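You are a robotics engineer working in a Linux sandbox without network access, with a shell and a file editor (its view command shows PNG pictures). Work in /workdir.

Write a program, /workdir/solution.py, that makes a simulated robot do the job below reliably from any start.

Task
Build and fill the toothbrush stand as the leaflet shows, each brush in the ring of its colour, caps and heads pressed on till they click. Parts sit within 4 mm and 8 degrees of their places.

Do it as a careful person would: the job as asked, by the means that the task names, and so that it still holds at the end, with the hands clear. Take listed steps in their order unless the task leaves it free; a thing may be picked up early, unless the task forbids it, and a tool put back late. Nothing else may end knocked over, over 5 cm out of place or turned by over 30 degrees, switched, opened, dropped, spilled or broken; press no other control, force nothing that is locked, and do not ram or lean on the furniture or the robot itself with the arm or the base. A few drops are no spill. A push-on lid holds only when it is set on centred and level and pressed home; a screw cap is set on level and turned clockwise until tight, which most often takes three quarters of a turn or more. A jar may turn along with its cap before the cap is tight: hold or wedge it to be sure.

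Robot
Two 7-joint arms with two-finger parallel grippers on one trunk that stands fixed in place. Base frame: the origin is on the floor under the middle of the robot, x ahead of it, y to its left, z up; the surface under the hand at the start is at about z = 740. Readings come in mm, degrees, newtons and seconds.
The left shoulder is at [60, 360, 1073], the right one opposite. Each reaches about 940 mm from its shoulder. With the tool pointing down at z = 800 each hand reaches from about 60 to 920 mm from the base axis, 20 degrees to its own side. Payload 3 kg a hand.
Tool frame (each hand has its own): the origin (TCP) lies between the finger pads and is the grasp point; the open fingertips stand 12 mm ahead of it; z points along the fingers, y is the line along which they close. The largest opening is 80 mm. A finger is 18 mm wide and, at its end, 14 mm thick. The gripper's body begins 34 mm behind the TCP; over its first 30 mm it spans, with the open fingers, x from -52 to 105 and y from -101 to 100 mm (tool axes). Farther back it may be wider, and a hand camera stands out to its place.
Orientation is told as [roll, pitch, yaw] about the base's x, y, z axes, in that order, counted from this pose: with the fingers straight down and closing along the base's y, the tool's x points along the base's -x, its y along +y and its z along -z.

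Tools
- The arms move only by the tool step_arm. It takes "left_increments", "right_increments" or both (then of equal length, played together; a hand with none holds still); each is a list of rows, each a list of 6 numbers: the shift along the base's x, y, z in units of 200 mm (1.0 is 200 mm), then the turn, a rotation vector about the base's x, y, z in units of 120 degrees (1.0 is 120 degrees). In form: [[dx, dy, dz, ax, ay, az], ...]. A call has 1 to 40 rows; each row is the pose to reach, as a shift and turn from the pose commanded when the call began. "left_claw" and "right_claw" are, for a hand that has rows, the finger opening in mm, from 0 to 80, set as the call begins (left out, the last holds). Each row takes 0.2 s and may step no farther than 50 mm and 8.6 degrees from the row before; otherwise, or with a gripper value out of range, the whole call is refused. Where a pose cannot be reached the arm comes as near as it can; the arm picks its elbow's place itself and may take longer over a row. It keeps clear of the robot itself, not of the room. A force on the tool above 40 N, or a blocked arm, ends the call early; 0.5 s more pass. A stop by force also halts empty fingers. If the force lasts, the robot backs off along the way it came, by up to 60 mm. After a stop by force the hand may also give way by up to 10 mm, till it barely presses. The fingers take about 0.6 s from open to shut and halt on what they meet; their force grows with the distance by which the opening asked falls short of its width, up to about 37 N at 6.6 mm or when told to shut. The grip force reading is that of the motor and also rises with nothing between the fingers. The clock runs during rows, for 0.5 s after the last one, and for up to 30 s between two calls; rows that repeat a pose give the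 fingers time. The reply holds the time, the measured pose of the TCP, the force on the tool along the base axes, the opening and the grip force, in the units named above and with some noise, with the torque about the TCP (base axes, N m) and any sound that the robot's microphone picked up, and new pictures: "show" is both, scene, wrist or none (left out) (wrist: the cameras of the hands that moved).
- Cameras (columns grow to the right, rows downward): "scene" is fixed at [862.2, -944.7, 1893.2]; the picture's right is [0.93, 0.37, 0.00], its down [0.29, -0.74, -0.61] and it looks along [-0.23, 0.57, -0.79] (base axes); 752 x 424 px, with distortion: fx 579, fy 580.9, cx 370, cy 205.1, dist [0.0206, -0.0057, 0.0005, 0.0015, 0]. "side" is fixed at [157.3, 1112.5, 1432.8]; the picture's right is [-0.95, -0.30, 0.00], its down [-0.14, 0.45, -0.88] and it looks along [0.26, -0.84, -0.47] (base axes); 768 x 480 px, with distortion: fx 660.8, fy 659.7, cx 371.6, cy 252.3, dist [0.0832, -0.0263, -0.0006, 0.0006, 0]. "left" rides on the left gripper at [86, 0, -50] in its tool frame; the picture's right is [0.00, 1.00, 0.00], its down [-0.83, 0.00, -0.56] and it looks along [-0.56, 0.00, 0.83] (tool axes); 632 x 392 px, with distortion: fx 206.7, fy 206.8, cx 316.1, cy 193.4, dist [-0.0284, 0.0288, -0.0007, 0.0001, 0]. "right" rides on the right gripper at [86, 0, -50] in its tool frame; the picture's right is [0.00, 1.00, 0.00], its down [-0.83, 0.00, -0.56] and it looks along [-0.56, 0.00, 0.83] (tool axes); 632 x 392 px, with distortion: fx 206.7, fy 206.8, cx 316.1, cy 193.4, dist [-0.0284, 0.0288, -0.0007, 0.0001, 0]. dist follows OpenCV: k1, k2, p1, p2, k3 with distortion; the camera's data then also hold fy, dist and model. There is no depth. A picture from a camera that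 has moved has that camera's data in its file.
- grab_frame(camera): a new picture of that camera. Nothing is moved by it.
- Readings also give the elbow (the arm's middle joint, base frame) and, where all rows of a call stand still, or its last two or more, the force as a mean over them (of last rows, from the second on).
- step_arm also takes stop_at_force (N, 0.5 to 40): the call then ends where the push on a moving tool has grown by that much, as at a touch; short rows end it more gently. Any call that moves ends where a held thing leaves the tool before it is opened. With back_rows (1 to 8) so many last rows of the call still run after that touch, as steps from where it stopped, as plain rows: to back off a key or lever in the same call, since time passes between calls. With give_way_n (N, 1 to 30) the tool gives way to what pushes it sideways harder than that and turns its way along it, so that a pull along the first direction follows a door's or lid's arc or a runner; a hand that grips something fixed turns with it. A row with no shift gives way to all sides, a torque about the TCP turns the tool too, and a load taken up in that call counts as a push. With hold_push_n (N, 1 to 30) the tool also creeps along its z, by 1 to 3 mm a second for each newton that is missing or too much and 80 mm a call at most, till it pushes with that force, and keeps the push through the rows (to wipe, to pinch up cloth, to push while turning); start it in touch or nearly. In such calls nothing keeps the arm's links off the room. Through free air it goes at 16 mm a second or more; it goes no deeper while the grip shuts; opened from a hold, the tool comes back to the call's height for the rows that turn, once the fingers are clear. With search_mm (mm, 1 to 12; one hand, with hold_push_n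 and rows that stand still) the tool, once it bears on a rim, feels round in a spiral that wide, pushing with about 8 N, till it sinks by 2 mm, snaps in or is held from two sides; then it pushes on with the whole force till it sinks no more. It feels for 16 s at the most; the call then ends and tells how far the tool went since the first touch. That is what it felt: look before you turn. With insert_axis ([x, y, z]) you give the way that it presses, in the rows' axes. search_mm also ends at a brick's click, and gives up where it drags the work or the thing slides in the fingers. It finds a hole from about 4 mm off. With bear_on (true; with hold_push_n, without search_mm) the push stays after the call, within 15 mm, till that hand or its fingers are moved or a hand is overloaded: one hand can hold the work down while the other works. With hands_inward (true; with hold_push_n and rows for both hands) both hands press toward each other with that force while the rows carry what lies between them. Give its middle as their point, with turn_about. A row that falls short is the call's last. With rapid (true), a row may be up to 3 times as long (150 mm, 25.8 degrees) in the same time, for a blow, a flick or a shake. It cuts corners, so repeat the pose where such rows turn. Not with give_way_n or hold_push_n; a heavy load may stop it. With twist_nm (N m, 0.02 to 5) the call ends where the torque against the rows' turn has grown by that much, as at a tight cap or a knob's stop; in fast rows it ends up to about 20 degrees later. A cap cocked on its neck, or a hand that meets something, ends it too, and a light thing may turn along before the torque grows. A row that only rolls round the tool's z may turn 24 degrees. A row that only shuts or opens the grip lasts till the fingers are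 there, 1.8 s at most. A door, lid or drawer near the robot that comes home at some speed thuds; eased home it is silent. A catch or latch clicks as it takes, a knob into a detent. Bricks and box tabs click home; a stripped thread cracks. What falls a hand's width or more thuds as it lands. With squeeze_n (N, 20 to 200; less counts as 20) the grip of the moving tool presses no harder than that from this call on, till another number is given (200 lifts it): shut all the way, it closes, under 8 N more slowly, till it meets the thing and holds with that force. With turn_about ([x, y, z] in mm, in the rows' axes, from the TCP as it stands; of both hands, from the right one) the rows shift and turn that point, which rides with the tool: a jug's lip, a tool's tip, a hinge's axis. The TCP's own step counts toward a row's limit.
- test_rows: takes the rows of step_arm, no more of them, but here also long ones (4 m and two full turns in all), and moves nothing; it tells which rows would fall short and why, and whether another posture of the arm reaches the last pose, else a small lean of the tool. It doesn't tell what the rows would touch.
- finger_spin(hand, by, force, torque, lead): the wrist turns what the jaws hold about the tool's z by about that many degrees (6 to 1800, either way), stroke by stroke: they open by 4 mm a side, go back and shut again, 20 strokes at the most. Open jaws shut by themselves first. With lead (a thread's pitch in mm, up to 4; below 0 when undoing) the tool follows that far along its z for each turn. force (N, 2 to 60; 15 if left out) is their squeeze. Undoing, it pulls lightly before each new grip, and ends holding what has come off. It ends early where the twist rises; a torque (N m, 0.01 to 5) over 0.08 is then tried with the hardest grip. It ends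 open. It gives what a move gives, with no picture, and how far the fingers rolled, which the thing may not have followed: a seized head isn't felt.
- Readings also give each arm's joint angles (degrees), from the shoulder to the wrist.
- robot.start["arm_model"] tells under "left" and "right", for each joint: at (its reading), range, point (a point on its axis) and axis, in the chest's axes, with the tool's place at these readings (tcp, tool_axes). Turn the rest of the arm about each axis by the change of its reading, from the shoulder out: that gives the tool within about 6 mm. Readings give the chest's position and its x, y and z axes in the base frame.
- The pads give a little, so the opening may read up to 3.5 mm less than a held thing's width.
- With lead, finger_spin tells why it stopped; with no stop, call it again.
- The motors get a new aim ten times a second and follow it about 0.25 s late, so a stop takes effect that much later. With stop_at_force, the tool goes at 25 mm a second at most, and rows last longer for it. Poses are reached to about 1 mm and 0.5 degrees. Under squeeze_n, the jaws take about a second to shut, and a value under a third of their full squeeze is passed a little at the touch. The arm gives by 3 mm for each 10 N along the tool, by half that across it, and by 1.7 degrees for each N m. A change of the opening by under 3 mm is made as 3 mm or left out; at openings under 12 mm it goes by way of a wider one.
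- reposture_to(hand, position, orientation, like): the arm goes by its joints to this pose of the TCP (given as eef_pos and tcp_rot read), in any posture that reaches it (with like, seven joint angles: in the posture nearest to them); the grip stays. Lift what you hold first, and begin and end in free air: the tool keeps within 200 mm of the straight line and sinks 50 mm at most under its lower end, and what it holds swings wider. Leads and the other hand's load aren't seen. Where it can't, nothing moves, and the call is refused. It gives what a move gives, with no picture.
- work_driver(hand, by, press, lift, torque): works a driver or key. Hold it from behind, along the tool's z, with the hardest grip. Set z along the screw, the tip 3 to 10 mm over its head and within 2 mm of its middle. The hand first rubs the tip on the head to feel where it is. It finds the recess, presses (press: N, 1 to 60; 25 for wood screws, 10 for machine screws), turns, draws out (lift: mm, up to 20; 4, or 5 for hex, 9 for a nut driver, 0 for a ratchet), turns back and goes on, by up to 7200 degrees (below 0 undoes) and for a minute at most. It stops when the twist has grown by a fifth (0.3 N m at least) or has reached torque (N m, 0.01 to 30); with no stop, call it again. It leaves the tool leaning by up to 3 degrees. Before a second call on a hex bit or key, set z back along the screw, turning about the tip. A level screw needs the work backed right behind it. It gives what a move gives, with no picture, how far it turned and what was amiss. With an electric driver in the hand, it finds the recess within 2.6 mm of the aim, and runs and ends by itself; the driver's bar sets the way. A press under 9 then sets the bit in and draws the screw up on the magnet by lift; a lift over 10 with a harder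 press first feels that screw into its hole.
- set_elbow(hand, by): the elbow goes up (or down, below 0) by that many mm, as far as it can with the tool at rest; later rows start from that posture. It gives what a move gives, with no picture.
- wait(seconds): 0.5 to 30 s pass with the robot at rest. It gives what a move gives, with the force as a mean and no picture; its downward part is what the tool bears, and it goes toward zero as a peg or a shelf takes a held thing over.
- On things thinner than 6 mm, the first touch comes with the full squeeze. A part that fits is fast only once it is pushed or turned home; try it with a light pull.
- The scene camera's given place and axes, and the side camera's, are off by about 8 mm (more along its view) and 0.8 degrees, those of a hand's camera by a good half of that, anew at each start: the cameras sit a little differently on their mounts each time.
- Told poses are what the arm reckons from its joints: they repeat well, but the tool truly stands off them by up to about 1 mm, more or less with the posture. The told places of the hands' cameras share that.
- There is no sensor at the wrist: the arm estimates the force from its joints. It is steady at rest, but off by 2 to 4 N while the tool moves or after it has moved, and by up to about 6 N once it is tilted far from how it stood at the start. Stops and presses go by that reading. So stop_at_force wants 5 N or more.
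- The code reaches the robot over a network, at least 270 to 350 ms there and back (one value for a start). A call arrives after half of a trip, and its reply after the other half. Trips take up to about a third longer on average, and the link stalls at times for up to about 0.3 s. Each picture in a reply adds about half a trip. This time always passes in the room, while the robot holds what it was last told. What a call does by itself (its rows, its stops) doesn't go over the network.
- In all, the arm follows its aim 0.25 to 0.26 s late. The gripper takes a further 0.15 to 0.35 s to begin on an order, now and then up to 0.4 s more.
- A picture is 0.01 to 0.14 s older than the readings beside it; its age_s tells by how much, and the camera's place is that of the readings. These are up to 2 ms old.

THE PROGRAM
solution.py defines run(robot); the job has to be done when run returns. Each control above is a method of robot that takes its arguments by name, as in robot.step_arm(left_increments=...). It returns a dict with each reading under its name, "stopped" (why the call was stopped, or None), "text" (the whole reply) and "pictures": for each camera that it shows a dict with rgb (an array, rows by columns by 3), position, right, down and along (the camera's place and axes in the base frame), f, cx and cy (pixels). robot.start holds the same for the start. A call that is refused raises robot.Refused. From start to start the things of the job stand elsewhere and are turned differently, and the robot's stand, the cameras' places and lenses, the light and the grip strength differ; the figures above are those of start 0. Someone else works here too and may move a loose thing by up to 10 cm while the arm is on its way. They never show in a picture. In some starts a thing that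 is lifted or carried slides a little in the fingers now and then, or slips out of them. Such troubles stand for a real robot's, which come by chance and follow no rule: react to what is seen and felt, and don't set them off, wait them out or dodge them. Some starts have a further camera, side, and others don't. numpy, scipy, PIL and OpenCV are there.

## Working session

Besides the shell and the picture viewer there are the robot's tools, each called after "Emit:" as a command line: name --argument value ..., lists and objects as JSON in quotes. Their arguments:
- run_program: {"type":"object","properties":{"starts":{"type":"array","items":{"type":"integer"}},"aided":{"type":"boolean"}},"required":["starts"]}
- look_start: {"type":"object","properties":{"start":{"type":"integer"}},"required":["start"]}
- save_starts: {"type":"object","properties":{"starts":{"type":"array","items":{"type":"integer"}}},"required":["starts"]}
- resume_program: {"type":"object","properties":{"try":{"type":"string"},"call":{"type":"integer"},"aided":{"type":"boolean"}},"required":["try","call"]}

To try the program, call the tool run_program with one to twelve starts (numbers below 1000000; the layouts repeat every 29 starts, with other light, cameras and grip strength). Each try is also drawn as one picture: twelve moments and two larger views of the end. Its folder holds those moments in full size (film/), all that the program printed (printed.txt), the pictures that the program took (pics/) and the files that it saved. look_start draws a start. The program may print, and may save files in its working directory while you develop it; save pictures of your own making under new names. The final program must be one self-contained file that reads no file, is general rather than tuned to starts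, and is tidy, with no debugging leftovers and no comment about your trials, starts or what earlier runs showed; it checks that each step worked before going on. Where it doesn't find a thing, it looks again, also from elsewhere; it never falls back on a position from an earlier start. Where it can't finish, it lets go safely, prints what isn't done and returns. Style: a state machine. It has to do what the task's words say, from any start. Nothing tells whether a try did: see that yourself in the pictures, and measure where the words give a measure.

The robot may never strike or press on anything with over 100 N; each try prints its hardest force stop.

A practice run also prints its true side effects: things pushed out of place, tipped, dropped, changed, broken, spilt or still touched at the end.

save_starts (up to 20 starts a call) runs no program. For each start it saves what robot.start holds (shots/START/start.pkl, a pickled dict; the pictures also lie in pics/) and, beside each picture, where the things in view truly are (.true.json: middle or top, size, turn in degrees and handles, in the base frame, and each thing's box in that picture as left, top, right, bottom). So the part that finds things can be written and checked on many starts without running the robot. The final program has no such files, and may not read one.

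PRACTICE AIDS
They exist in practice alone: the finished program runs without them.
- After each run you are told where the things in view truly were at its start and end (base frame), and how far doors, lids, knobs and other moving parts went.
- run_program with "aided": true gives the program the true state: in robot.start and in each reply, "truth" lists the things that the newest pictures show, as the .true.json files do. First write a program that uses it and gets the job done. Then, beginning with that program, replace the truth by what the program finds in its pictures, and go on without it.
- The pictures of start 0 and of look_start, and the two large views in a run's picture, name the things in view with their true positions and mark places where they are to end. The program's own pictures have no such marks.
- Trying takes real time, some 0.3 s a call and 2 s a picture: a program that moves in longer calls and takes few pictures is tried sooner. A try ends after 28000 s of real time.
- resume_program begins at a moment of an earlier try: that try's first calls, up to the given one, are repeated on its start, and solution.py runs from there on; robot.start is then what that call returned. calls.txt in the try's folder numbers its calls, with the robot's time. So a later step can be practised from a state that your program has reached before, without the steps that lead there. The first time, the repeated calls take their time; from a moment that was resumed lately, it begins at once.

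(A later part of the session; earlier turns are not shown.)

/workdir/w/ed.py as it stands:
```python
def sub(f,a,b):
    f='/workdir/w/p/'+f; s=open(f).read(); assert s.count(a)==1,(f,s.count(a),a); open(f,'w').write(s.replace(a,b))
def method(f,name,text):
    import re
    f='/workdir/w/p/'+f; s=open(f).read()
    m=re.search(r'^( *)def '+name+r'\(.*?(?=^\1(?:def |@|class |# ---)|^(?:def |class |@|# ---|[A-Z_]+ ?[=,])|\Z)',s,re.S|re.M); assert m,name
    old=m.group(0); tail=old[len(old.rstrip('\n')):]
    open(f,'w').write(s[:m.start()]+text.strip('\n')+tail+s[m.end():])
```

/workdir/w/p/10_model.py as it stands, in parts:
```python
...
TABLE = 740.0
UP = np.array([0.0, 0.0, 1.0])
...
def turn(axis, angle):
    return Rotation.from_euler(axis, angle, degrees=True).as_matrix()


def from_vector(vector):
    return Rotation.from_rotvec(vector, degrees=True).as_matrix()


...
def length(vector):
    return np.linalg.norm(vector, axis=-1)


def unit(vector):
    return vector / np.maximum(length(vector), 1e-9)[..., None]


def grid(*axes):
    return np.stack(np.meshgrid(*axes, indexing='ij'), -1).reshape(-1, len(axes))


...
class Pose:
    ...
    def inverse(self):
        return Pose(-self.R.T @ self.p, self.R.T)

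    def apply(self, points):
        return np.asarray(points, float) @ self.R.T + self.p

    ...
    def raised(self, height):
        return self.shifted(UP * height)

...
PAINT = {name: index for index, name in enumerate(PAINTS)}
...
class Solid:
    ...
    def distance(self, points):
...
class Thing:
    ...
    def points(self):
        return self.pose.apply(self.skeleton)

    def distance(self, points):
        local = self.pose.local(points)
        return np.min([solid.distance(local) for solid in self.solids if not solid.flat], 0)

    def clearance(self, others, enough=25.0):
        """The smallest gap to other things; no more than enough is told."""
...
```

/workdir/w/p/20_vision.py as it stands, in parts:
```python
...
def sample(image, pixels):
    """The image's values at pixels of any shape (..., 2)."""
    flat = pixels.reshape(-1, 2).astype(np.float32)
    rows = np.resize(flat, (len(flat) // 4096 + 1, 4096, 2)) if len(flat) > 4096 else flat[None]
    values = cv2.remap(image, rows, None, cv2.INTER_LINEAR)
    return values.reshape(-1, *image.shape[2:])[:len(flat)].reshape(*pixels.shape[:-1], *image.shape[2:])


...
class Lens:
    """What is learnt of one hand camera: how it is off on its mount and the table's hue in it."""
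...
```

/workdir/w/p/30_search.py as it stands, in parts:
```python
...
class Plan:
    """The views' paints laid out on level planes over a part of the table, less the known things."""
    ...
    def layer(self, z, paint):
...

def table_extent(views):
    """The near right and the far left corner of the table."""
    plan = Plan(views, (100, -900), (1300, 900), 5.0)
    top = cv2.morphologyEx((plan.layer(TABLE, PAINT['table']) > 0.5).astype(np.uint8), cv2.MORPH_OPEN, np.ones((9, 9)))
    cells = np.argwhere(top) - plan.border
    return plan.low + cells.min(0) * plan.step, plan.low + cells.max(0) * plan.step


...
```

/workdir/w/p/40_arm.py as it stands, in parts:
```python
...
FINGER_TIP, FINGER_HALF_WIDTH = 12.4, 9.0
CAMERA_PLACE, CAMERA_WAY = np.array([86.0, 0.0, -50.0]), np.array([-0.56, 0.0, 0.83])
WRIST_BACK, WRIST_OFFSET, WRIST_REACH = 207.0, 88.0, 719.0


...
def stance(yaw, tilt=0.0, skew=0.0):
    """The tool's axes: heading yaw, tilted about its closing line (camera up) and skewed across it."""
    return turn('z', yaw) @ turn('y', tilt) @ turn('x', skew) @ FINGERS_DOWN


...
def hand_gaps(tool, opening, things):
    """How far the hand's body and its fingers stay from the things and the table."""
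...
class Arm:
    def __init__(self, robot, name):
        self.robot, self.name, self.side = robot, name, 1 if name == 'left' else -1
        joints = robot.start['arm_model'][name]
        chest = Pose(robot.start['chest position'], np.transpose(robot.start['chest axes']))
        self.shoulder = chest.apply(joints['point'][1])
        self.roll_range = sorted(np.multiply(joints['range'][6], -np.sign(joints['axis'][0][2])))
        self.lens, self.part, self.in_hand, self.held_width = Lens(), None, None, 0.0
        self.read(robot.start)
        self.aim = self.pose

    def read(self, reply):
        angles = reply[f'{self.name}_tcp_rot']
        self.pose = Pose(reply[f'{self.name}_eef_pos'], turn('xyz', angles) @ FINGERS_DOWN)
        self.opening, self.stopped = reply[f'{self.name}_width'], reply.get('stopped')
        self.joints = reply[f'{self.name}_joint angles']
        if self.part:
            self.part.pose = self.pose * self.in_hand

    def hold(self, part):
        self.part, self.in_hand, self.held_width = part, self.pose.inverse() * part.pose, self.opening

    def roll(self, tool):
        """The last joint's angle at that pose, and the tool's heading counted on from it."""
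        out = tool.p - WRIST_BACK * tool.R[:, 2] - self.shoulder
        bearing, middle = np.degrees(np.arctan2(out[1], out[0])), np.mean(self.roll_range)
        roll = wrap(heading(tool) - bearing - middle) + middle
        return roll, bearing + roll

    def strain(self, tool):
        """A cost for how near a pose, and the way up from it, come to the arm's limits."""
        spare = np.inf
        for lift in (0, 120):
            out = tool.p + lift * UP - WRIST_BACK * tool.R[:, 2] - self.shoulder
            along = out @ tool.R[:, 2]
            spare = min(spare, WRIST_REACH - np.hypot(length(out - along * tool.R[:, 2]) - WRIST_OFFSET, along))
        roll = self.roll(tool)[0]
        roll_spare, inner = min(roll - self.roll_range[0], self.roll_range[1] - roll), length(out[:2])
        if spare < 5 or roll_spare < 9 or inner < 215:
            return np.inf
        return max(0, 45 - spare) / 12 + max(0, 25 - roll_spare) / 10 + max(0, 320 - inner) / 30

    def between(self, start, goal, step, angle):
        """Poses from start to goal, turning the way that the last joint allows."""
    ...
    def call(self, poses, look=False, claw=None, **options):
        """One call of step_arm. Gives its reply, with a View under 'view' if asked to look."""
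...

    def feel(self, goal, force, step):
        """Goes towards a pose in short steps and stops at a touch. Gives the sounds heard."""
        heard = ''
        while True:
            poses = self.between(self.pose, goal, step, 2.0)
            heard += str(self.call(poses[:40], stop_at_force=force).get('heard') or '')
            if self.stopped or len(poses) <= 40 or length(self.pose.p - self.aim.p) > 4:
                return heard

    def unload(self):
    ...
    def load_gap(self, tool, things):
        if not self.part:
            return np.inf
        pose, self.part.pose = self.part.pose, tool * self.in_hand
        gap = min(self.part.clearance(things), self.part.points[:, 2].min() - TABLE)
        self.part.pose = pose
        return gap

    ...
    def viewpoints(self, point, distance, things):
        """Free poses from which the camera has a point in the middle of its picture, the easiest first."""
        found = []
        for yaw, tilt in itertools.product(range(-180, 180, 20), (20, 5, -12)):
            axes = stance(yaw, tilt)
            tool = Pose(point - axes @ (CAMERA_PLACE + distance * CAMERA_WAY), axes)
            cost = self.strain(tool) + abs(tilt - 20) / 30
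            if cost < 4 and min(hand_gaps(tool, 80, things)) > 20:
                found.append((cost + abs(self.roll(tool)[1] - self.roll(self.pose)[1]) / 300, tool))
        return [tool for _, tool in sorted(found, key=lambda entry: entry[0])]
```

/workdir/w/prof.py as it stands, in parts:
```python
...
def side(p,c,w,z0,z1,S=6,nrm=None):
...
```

```bash
cd /workdir/w; cp -r p p_old2; cat > p/50_plan.py <<'E'


# ----------------------------------------------------------------------------- planning

Handling = collections.namedtuple('Handling', 'tip widths entry symmetry clicks holds lean')
Grip = collections.namedtuple('Grip', 'pose width cost')
End = collections.namedtuple('End', 'pose spin cost')
ANY_WAY = range(-180, 180, 15)
SIDEWAYS = [yaw for yaw in ANY_WAY if 45 <= abs(yaw) <= 135]
# tip: the fingertips' height on the part; widths: the part's width for each heading of the tool on it;
# entry: how far over its seat it first meets its counterpart; symmetry: turns that look alike;
# holds: where along it it is taken when it lies; lean: how slantwise it may be let go and still stand.
HANDLING = {
    'board': Handling(40, {0: 44, 180: 44, 90: 10, -90: 10}, 10, (0, 180), False, (32, 45), 3),
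    'shelf': Handling(0, {0: 44, 180: 44}, 20, (0,), False, (), 0),
    'cap': Handling(3, dict.fromkeys(ANY_WAY, 20), 10, ANY_WAY, True, (7, 10), 27),
    'handle': Handling(86, dict.fromkeys(SIDEWAYS, 26), 68, (0,), False, (50, 65), 3),
    'head': Handling(24, dict.fromkeys(SIDEWAYS, 12), 16, (0,), True, (12, 28, 38), 5),
    'timer': Handling(50, dict.fromkeys(ANY_WAY, 24), 10, ANY_WAY, False, (60,), 5),
    'dispenser': Handling(76, dict.fromkeys(ANY_WAY, 31), 10, ANY_WAY, False, (45, 65), 5),
    'cup': Handling(50, dict.fromkeys(ANY_WAY, 47), 9, ANY_WAY, False, (40, 55), 10)}
TILTS = (0, -7, 7, -14, 14, -21, 21, -28, 28, 35)
TOPPLED = 30
STOPOVER_COST, MOST_COST = 6, 40


class Transfer:
    """One way to take a part somewhere: the arm, its grip and the end, which is either
    the part's seat, turned by spin, or (with no spin) a spot on the table."""

    def __init__(self, arm, part, grip, end, cost):
        self.arm, self.part, self.grip, self.end, self.cost = arm, part, grip, end, cost
        self.opening = grip.width + (12 if part.kind in ('handle', 'shelf') else 20)

    @property
    def to_seat(self):
        return self.end.spin is not None


def finger_drop(axes):
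    """How far the fingers' lowest corner lies under the TCP."""
    return (FINGER_TIP, FINGER_HALF_WIDTH) @ np.abs(axes[2, [2, 0]])


def standing_grips(part):
    """The tool's possible poses on a part that stands."""
    handling, grips = HANDLING[part.kind], []
    tip = max(handling.tip, TABLE + 2.8 - part.pose.p[2])
    skews = (0, -7, 7, -13, 13) if part.kind == 'shelf' else (0,)
    for (yaw, width), tilt, skew in itertools.product(handling.widths.items(), TILTS, skews):
        axes = stance(yaw, tilt, skew)
        cost = abs(tilt) / 7 + max(0, -tilt) / 20 + (12 + abs(skew) / 2 if skew else 0)
        if part.kind == 'board' and width < 44:
            cost += 5
        if part.kind in ('handle', 'head'):
            cost += abs(yaw - 90) / 200 if yaw > 0 else 1.2
        grips.append(Grip(Pose((0, 0, tip + finger_drop(axes)), axes), width, cost))
    return grips


def fallen_grips(part, hinge):
    """The tool's possible poses on a fallen part, with the fingers closing along hinge."""
    handling, grips = HANDLING[part.kind], []
    across = hinge @ part.pose.R
    width = handling.widths[90] if abs(across[0]) > abs(across[1]) else max(handling.widths.values())
    yaw = np.degrees(np.arctan2(-hinge[0], hinge[1]))
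    for flip, tilt, height in itertools.product((0, 180), range(-33, 50, 3), handling.holds):
        axes, point = stance(yaw + flip, tilt), part.pose.apply((0, 0, height))
        back = max(0, TABLE + 2.8 + finger_drop(axes) - point[2]) / -axes[2, 2]
        grips.append(Grip(part.pose.inverse() * Pose(point - back * axes[:, 2], axes), width, max(0, back - 10)))
    return grips


def seat_ends(seat, kind):
    return [End(seat * Pose(R=turn('z', spin)), spin, 0) for spin in HANDLING[kind].symmetry]


def crowding(tool, opening, things):
    """A cost for how near the hand comes to other things."""
    body, fingers = hand_gaps(tool, opening, things)
    return np.inf if body < 3 or fingers < 1.5 else max(0, 16 - body) / 4 + max(0, 7 - fingers) / 2


def transfers(arms, part, grips, ends, scene):
    """The ways to take a part to one of the ends, the best first."""
    others, queue, known = [thing for thing in scene if thing is not part], [], {}

    def remembered(function, subject, tool, *more):
        key = (subject, *np.round(tool.p), *np.round(tool.R.ravel(), 2) + 0.0)
        if key not in known:
            known[key] = function(tool, *more)
        return known[key]

    for arm, grip in itertools.product(arms, grips):
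        pick = part.pose * grip.pose
        cost, start = grip.cost + arm.strain(pick) + max(0, -arm.side * pick.p[1]) / 300, arm.roll(pick)[1]
        for end in ends if cost < MOST_COST else ():
            place = end.pose * grip.pose
            if place.R[2, 2] < -np.cos(np.radians(MOST_SLANT)):
                strain, swing = remembered(lambda tool: (arm.strain(tool), arm.roll(tool)[1]), arm, place)
                total = cost + end.cost + strain + abs(swing - start) / 400 + abs(swing) / 900
                if total < MOST_COST:
                    queue.append((total, len(queue), False, Transfer(arm, part, grip, end, total)))
    heapq.heapify(queue)
    while queue:
        _, number, checked, way = heapq.heappop(queue)
        if checked:
            yield way
            continue
        for tool in (part.pose * way.grip.pose, way.end.pose * way.grip.pose):
            if way.cost < MOST_COST:
                way.cost += remembered(crowding, way.opening, tool, way.opening, others)
        if way.cost < MOST_COST:
            heapq.heappush(queue, (way.cost, number, True, way))


def best(*streams, count):
    """The cheapest transfers out of several ordered streams."""
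    return list(itertools.islice(heapq.merge(*streams, key=lambda way: way.cost), count))


def free_spots(part, arms, scene, table):
    """Places on bare table with room round them, the handiest first."""
    others = [thing for thing in scene if thing is not part]
    places = grid(*(np.arange(low, high, 30) for low, high in zip(table.low, table.high)), [TABLE])
    room = np.min([table.room(places)] + [thing.distance(places + UP * z) for thing in others for z in (5, 50)], 0)
    reach = np.array([length((places - arm.shoulder)[:, :2]) for arm in arms])
    cost = np.maximum(0, 120 - room) / 15 + np.maximum(0, reach.max(0) - 680) / 25 \
        + np.maximum(0, 380 - reach.min(0)) / 25 + length((places - part.pose.p)[:, :2]) / 250
    chosen = []
    for index in np.argsort(cost):
        if room[index] > 50 and len(chosen) < 12 and all(length(places[index] - other) > 70 for other in chosen):
            chosen.append(places[index])
    return chosen


def spot_ends(part, place, axes, scene, table):
    """Ends at a place on the table for a part with these axes, turned each way that leaves it room."""
    ends, trial = [], copy.copy(part)
    for yaw in range(-180, 180, 30):
        trial.pose = Pose(place, turn('z', yaw) @ axes)
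        trial.pose = trial.pose.raised(TABLE - trial.points[:, 2].min())
        if table.room(trial.points).min() > 10 and trial.clearance([t for t in scene if t is not part]) > 20:
            ends.append(End(trial.pose, None, 0))
    return ends


def stopovers(arms, part, seat, scene, table):
    """Ways to stand a part on the table so that it can be taken on to its seat from there."""
    found, others = [], [thing for thing in scene if thing is not part]
    is_round = len(HANDLING[part.kind].symmetry) > 2
    for place in free_spots(part, arms, scene, table):
        ends, parked = spot_ends(part, place, np.eye(3), scene, table), copy.copy(part)
        for group in [ends] if is_round and ends else [[end] for end in ends]:
            parked.pose = group[0].pose
            for onward in best(transfers(arms, parked, standing_grips(parked), seat_ends(seat, part.kind), others), count=1):
                for way in best(transfers(arms, part, standing_grips(part), group, scene), count=2):
                    way.cost += onward.cost + STOPOVER_COST
                    found.append(way)
        if len(found) >= 10:
            break
    return found


def rightings(arms, part, scene, table):
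    """Ways to stand a fallen part up on the table. One that is upside down is first laid on its side."""
    lean, slack = part.pose.lean, HANDLING[part.kind].lean
    if lean > 180 - TOPPLED:
        hinges = [turn('z', yaw) @ part.pose.R[:, 0] for yaw in (90, 0)]
        turns = [(hinge, angle, 0) for hinge in hinges for angle in (-90, 90)]
    else:
        hinge = unit(np.cross(part.pose.R[:, 2], UP))
        turns = [(hinge, lean - share * slack, 3 * share) for share in (0, 0.6, 1)]
    streams, places = [], free_spots(part, arms, scene, table)[:5]
    for hinge, angle, cost in turns:
        ends = [end._replace(cost=cost + rank / 3) for rank, place in enumerate(places)
                for end in spot_ends(part, place, from_vector(hinge * angle) @ part.pose.R, scene, table)]
        streams.append(transfers(arms, part, fallen_grips(part, hinge), ends, scene))
    return best(*streams, count=200)


def ways_to_seat(arms, parts, seat, scene, table):
    """Transfers that bring one of the parts to the seat, or at least a step nearer to it."""
    standing = [part for part in parts if part.pose.lean < TOPPLED]
    ways = best(*(transfers(arms, part, standing_grips(part), seat_ends(seat, part.kind), scene) for part in standing),
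                count=30)
    if not ways or ways[0].cost > 10:
        ways += [way for part in standing for way in stopovers(arms, part, seat, scene, table)]
    return ways or [way for part in parts if part not in standing for way in rightings(arms, part, scene, table)]
E
python3 - <<'E'
from ed import *
method('30_search.py','table_extent','''
class Table:
    """The table as the views show it: its near right and far left corner, and where it is bare."""

    def __init__(self, views, known=()):
        plan = Plan(views, (100, -900), (1300, 900), 5.0, known=known)
        bare = (plan.layer(TABLE, PAINT['table']) > 0.5).astype(np.uint8)
        bare = cv2.morphologyEx(cv2.morphologyEx(bare, cv2.MORPH_OPEN, np.ones((9, 9))), cv2.MORPH_CLOSE, np.ones((7, 7)))
        self.step, self.corner = plan.step, plan.low - plan.border * plan.step
        self.low, self.high = (self.corner + end(np.argwhere(bare), 0) * self.step for end in (np.min, np.max))
        self.rooms = cv2.distanceTransform(bare, cv2.DIST_L2, 5) * self.step

    def room(self, points):
        """How far the table is bare round each point."""
        return sample(self.rooms, ((points[:, :2] - self.corner) / self.step)[:, ::-1])
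''')
sub('40_arm.py',"WRIST_BACK, WRIST_OFFSET, WRIST_REACH = 207.0, 88.0, 719.0","WRIST_BACK, WRIST_OFFSET, WRIST_REACH = 207.0, 88.0, 719.0\nMOST_SLANT = 64")
sub('40_arm.py',"        return max(0, 45 - spare) / 12 + max(0, 25 - roll_spare) / 10 + max(0, 320 - inner) / 30",
"""        slant = 180 - tool.lean
        return max(0, 45 - spare) / 12 + max(0, 25 - roll_spare) / 10 + max(0, 320 - inner) / 30 + max(0, slant - 35) / 10""")
sub('40_arm.py',"""    def hold(self, part):
        self.part, self.in_hand, self.held_width = part, self.pose.inverse() * part.pose, self.opening""",
"""    def hold(self, part):
        self.part, self.in_hand, self.held_width = part, self.pose.inverse() * part.pose, self.opening
        self.heard_click = False""")
sub('40_arm.py',"self.lens, self.part, self.in_hand, self.held_width = Lens(), None, None, 0.0","self.lens, self.part, self.in_hand, self.held_width, self.heard_click = Lens(), None, None, 0.0, False")
sub('40_arm.py',"        self.joints = reply[f'{self.name}_joint angles']\n","        self.joints = reply[f'{self.name}_joint angles']\n        self.heard_click |= 'snap' in str(reply.get('heard'))\n")
method('40_arm.py','feel','''
    def feel(self, goal, force, step):
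        """Goes towards a pose in short steps and stops at a touch."""
        while True:
            poses = self.between(self.pose, goal, step, 2.0)
            self.call(poses[:40], stop_at_force=force)
            if self.stopped or len(poses) <= 40 or length(self.pose.p - self.aim.p) > 4:
                return
''')
method('40_arm.py','grip','''
    def grip(self, opening, look=False):
        if opening > self.opening:
            self.part = None
        return self.call([self.pose] * 2, look, opening).get('view')
''')
sub('40_arm.py',"            if cost < 4 and min(hand_gaps(tool, 80, things)) > 20:","            if cost < 4 and min(*hand_gaps(tool, 80, things), self.load_gap(tool, things)) > 20:")
E
grep -h -A2 -E "^== (press|release).*(cap|head)" ../runs/014_start10[245]/log.txt | grep "^==" | cut -c1-120 | head -30; grep -h -E "^== missed" ../runs/014*/log.txt | cut -c1-120
```

```text
== press #104 ('cap', 'white', -122) height 3.4 err(tool) [-1.1 -1.  -3.4] heard 
== release #105 ('cap', 'white', -122) height 1.4 err(tool) [-1.6 -2.1 -1.4] heard snap
== press #122 ('cap', 'white', 122) height 1.4 err(tool) [-0.8  0.3 -1.4] heard 
== release #123 ('cap', 'white', 122) height -0.0 err(tool) [-1.1  0.7  0. ] heard snap
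== verify #124 ('cap', 'white', 122) 
== press #203 ('head', 'pink', -78.0) height 6.0 err(tool) [-0.5  0.3 -6. ] heard 
== release #204 ('head', 'pink', -78.0) height 0.3 err(tool) [-1.2  1.9 -0.3] heard snap
== press #221 ('head', 'green', -26.0) height 5.9 err(tool) [-0.4  0.3 -5.9] heard 
== release #222 ('head', 'green', -26.0) height -0.2 err(tool) [-0.7  1.3  0.2] heard snap
== verify #223 ('head', 'green', -26.0) 
== press #239 ('head', 'blue', 26.0) height 4.9 err(tool) [-1.  -0.5 -4.9] heard 
== release #240 ('head', 'blue', 26.0) height -0.1 err(tool) [-1.5  1.2  0.1] heard snap
== press #256 ('head', 'orange', 78.0) height 5.5 err(tool) [-0.8  0.2 -5.5] heard 
== release #257 ('head', 'orange', 78.0) height -0.5 err(tool) [-2.1  0.7  0.5] heard snap
== press #95 ('cap', 'white', -122) height 2.2 err(tool) [ 0.  -0.9 -2.2] heard 
== release #96 ('cap', 'white', -122) height -1.8 err(tool) [-1.9 -1.8  1.8] heard snap
== press #115 ('cap', 'white', 122) height 1.6 err(tool) [-0.5  0.8 -1.6] heard 
== release #116 ('cap', 'white', 122) height -0.1 err(tool) [0.5 2.3 0.1] heard snap
== press #192 ('head', 'pink', -78.0) height 4.5 err(tool) [-0.6 -0.2 -4.5] heard 
== release #193 ('head', 'pink', -78.0) height -0.5 err(tool) [-2.6 -1.   0.5] heard snap
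== press #209 ('head', 'green', -26.0) height 6.1 err(tool) [-0.1 -0.2 -6.1] heard 
== release #210 ('head', 'green', -26.0) height -0.2 err(tool) [-1.9 -1.   0.2] heard snap
== press #229 ('head', 'blue', 26.0) height 5.8 err(tool) [-0.2  0.1 -5.8] heard 
== release #230 ('head', 'blue', 26.0) height -0.4 err(tool) [-1.7 -1.4  0.4] heard snap
== press #246 ('head', 'orange', 78.0) height 5.1 err(tool) [-0.2  0.8 -5.1] heard 
== release #247 ('head', 'orange', 78.0) height -0.4 err(tool) [-2.6  1.9  0.4] heard snap
== press #100 ('cap', 'white', -122) height 2.0 err(tool) [-0.6 -0.1 -2. ] heard 
== release #101 ('cap', 'white', -122) height -0.8 err(tool) [-2.6 -0.3  0.8] heard snap
== press #116 ('cap', 'white', 122) height 1.8 err(tool) [-0.1 -0.7 -1.8] heard 
== release #117 ('cap', 'white', 122) height -2.8 err(tool) [-0.6 -0.9  2.8] heard snap
== missed #59 ('board', 'white', -122) height 9.0 err(tool) [ 0.4  0.  -9. ] heard 
== missed #91 ('board', 'white', 122) height 9.5 err(tool) [ 1.1  0.1 -9.5] heard 
== missed #52 ('board', 'white', -122) height 11.0 err(tool) [ -1.   -0.7 -11. ] heard 
== missed #49 ('board', 'white', -122) height 7.9 err(tool) [ 0.1 -0.1 -7.9] heard 
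== missed #253 ('head', 'orange', 78.0) height 15.1 err(tool) [ -0.1   0.1 -15.1] heard 
== missed #45 ('board', 'white', -122) height 14.1 err(tool) [ -0.6  -0.  -14.1] heard 
== missed #47 ('board', 'white', -122) height 10.5 err(tool) [  1.2  -0.9 -10.5] heard 
== missed #51 ('board', 'white', -122) height 13.1 err(tool) [ -0.2  -0.  -13.1] heard 
== missed #53 ('board', 'white', -122) height 8.9 err(tool) [ 1.9  0.3 -8.9] heard 
== missed #61 ('board', 'white', -122) height 5.3 err(tool) [ 3.   1.1 -5.3] heard 
== missed #66 ('board', 'white', -122) height 13.2 err(tool) [ -0.1   0.  -13.2] heard 
```

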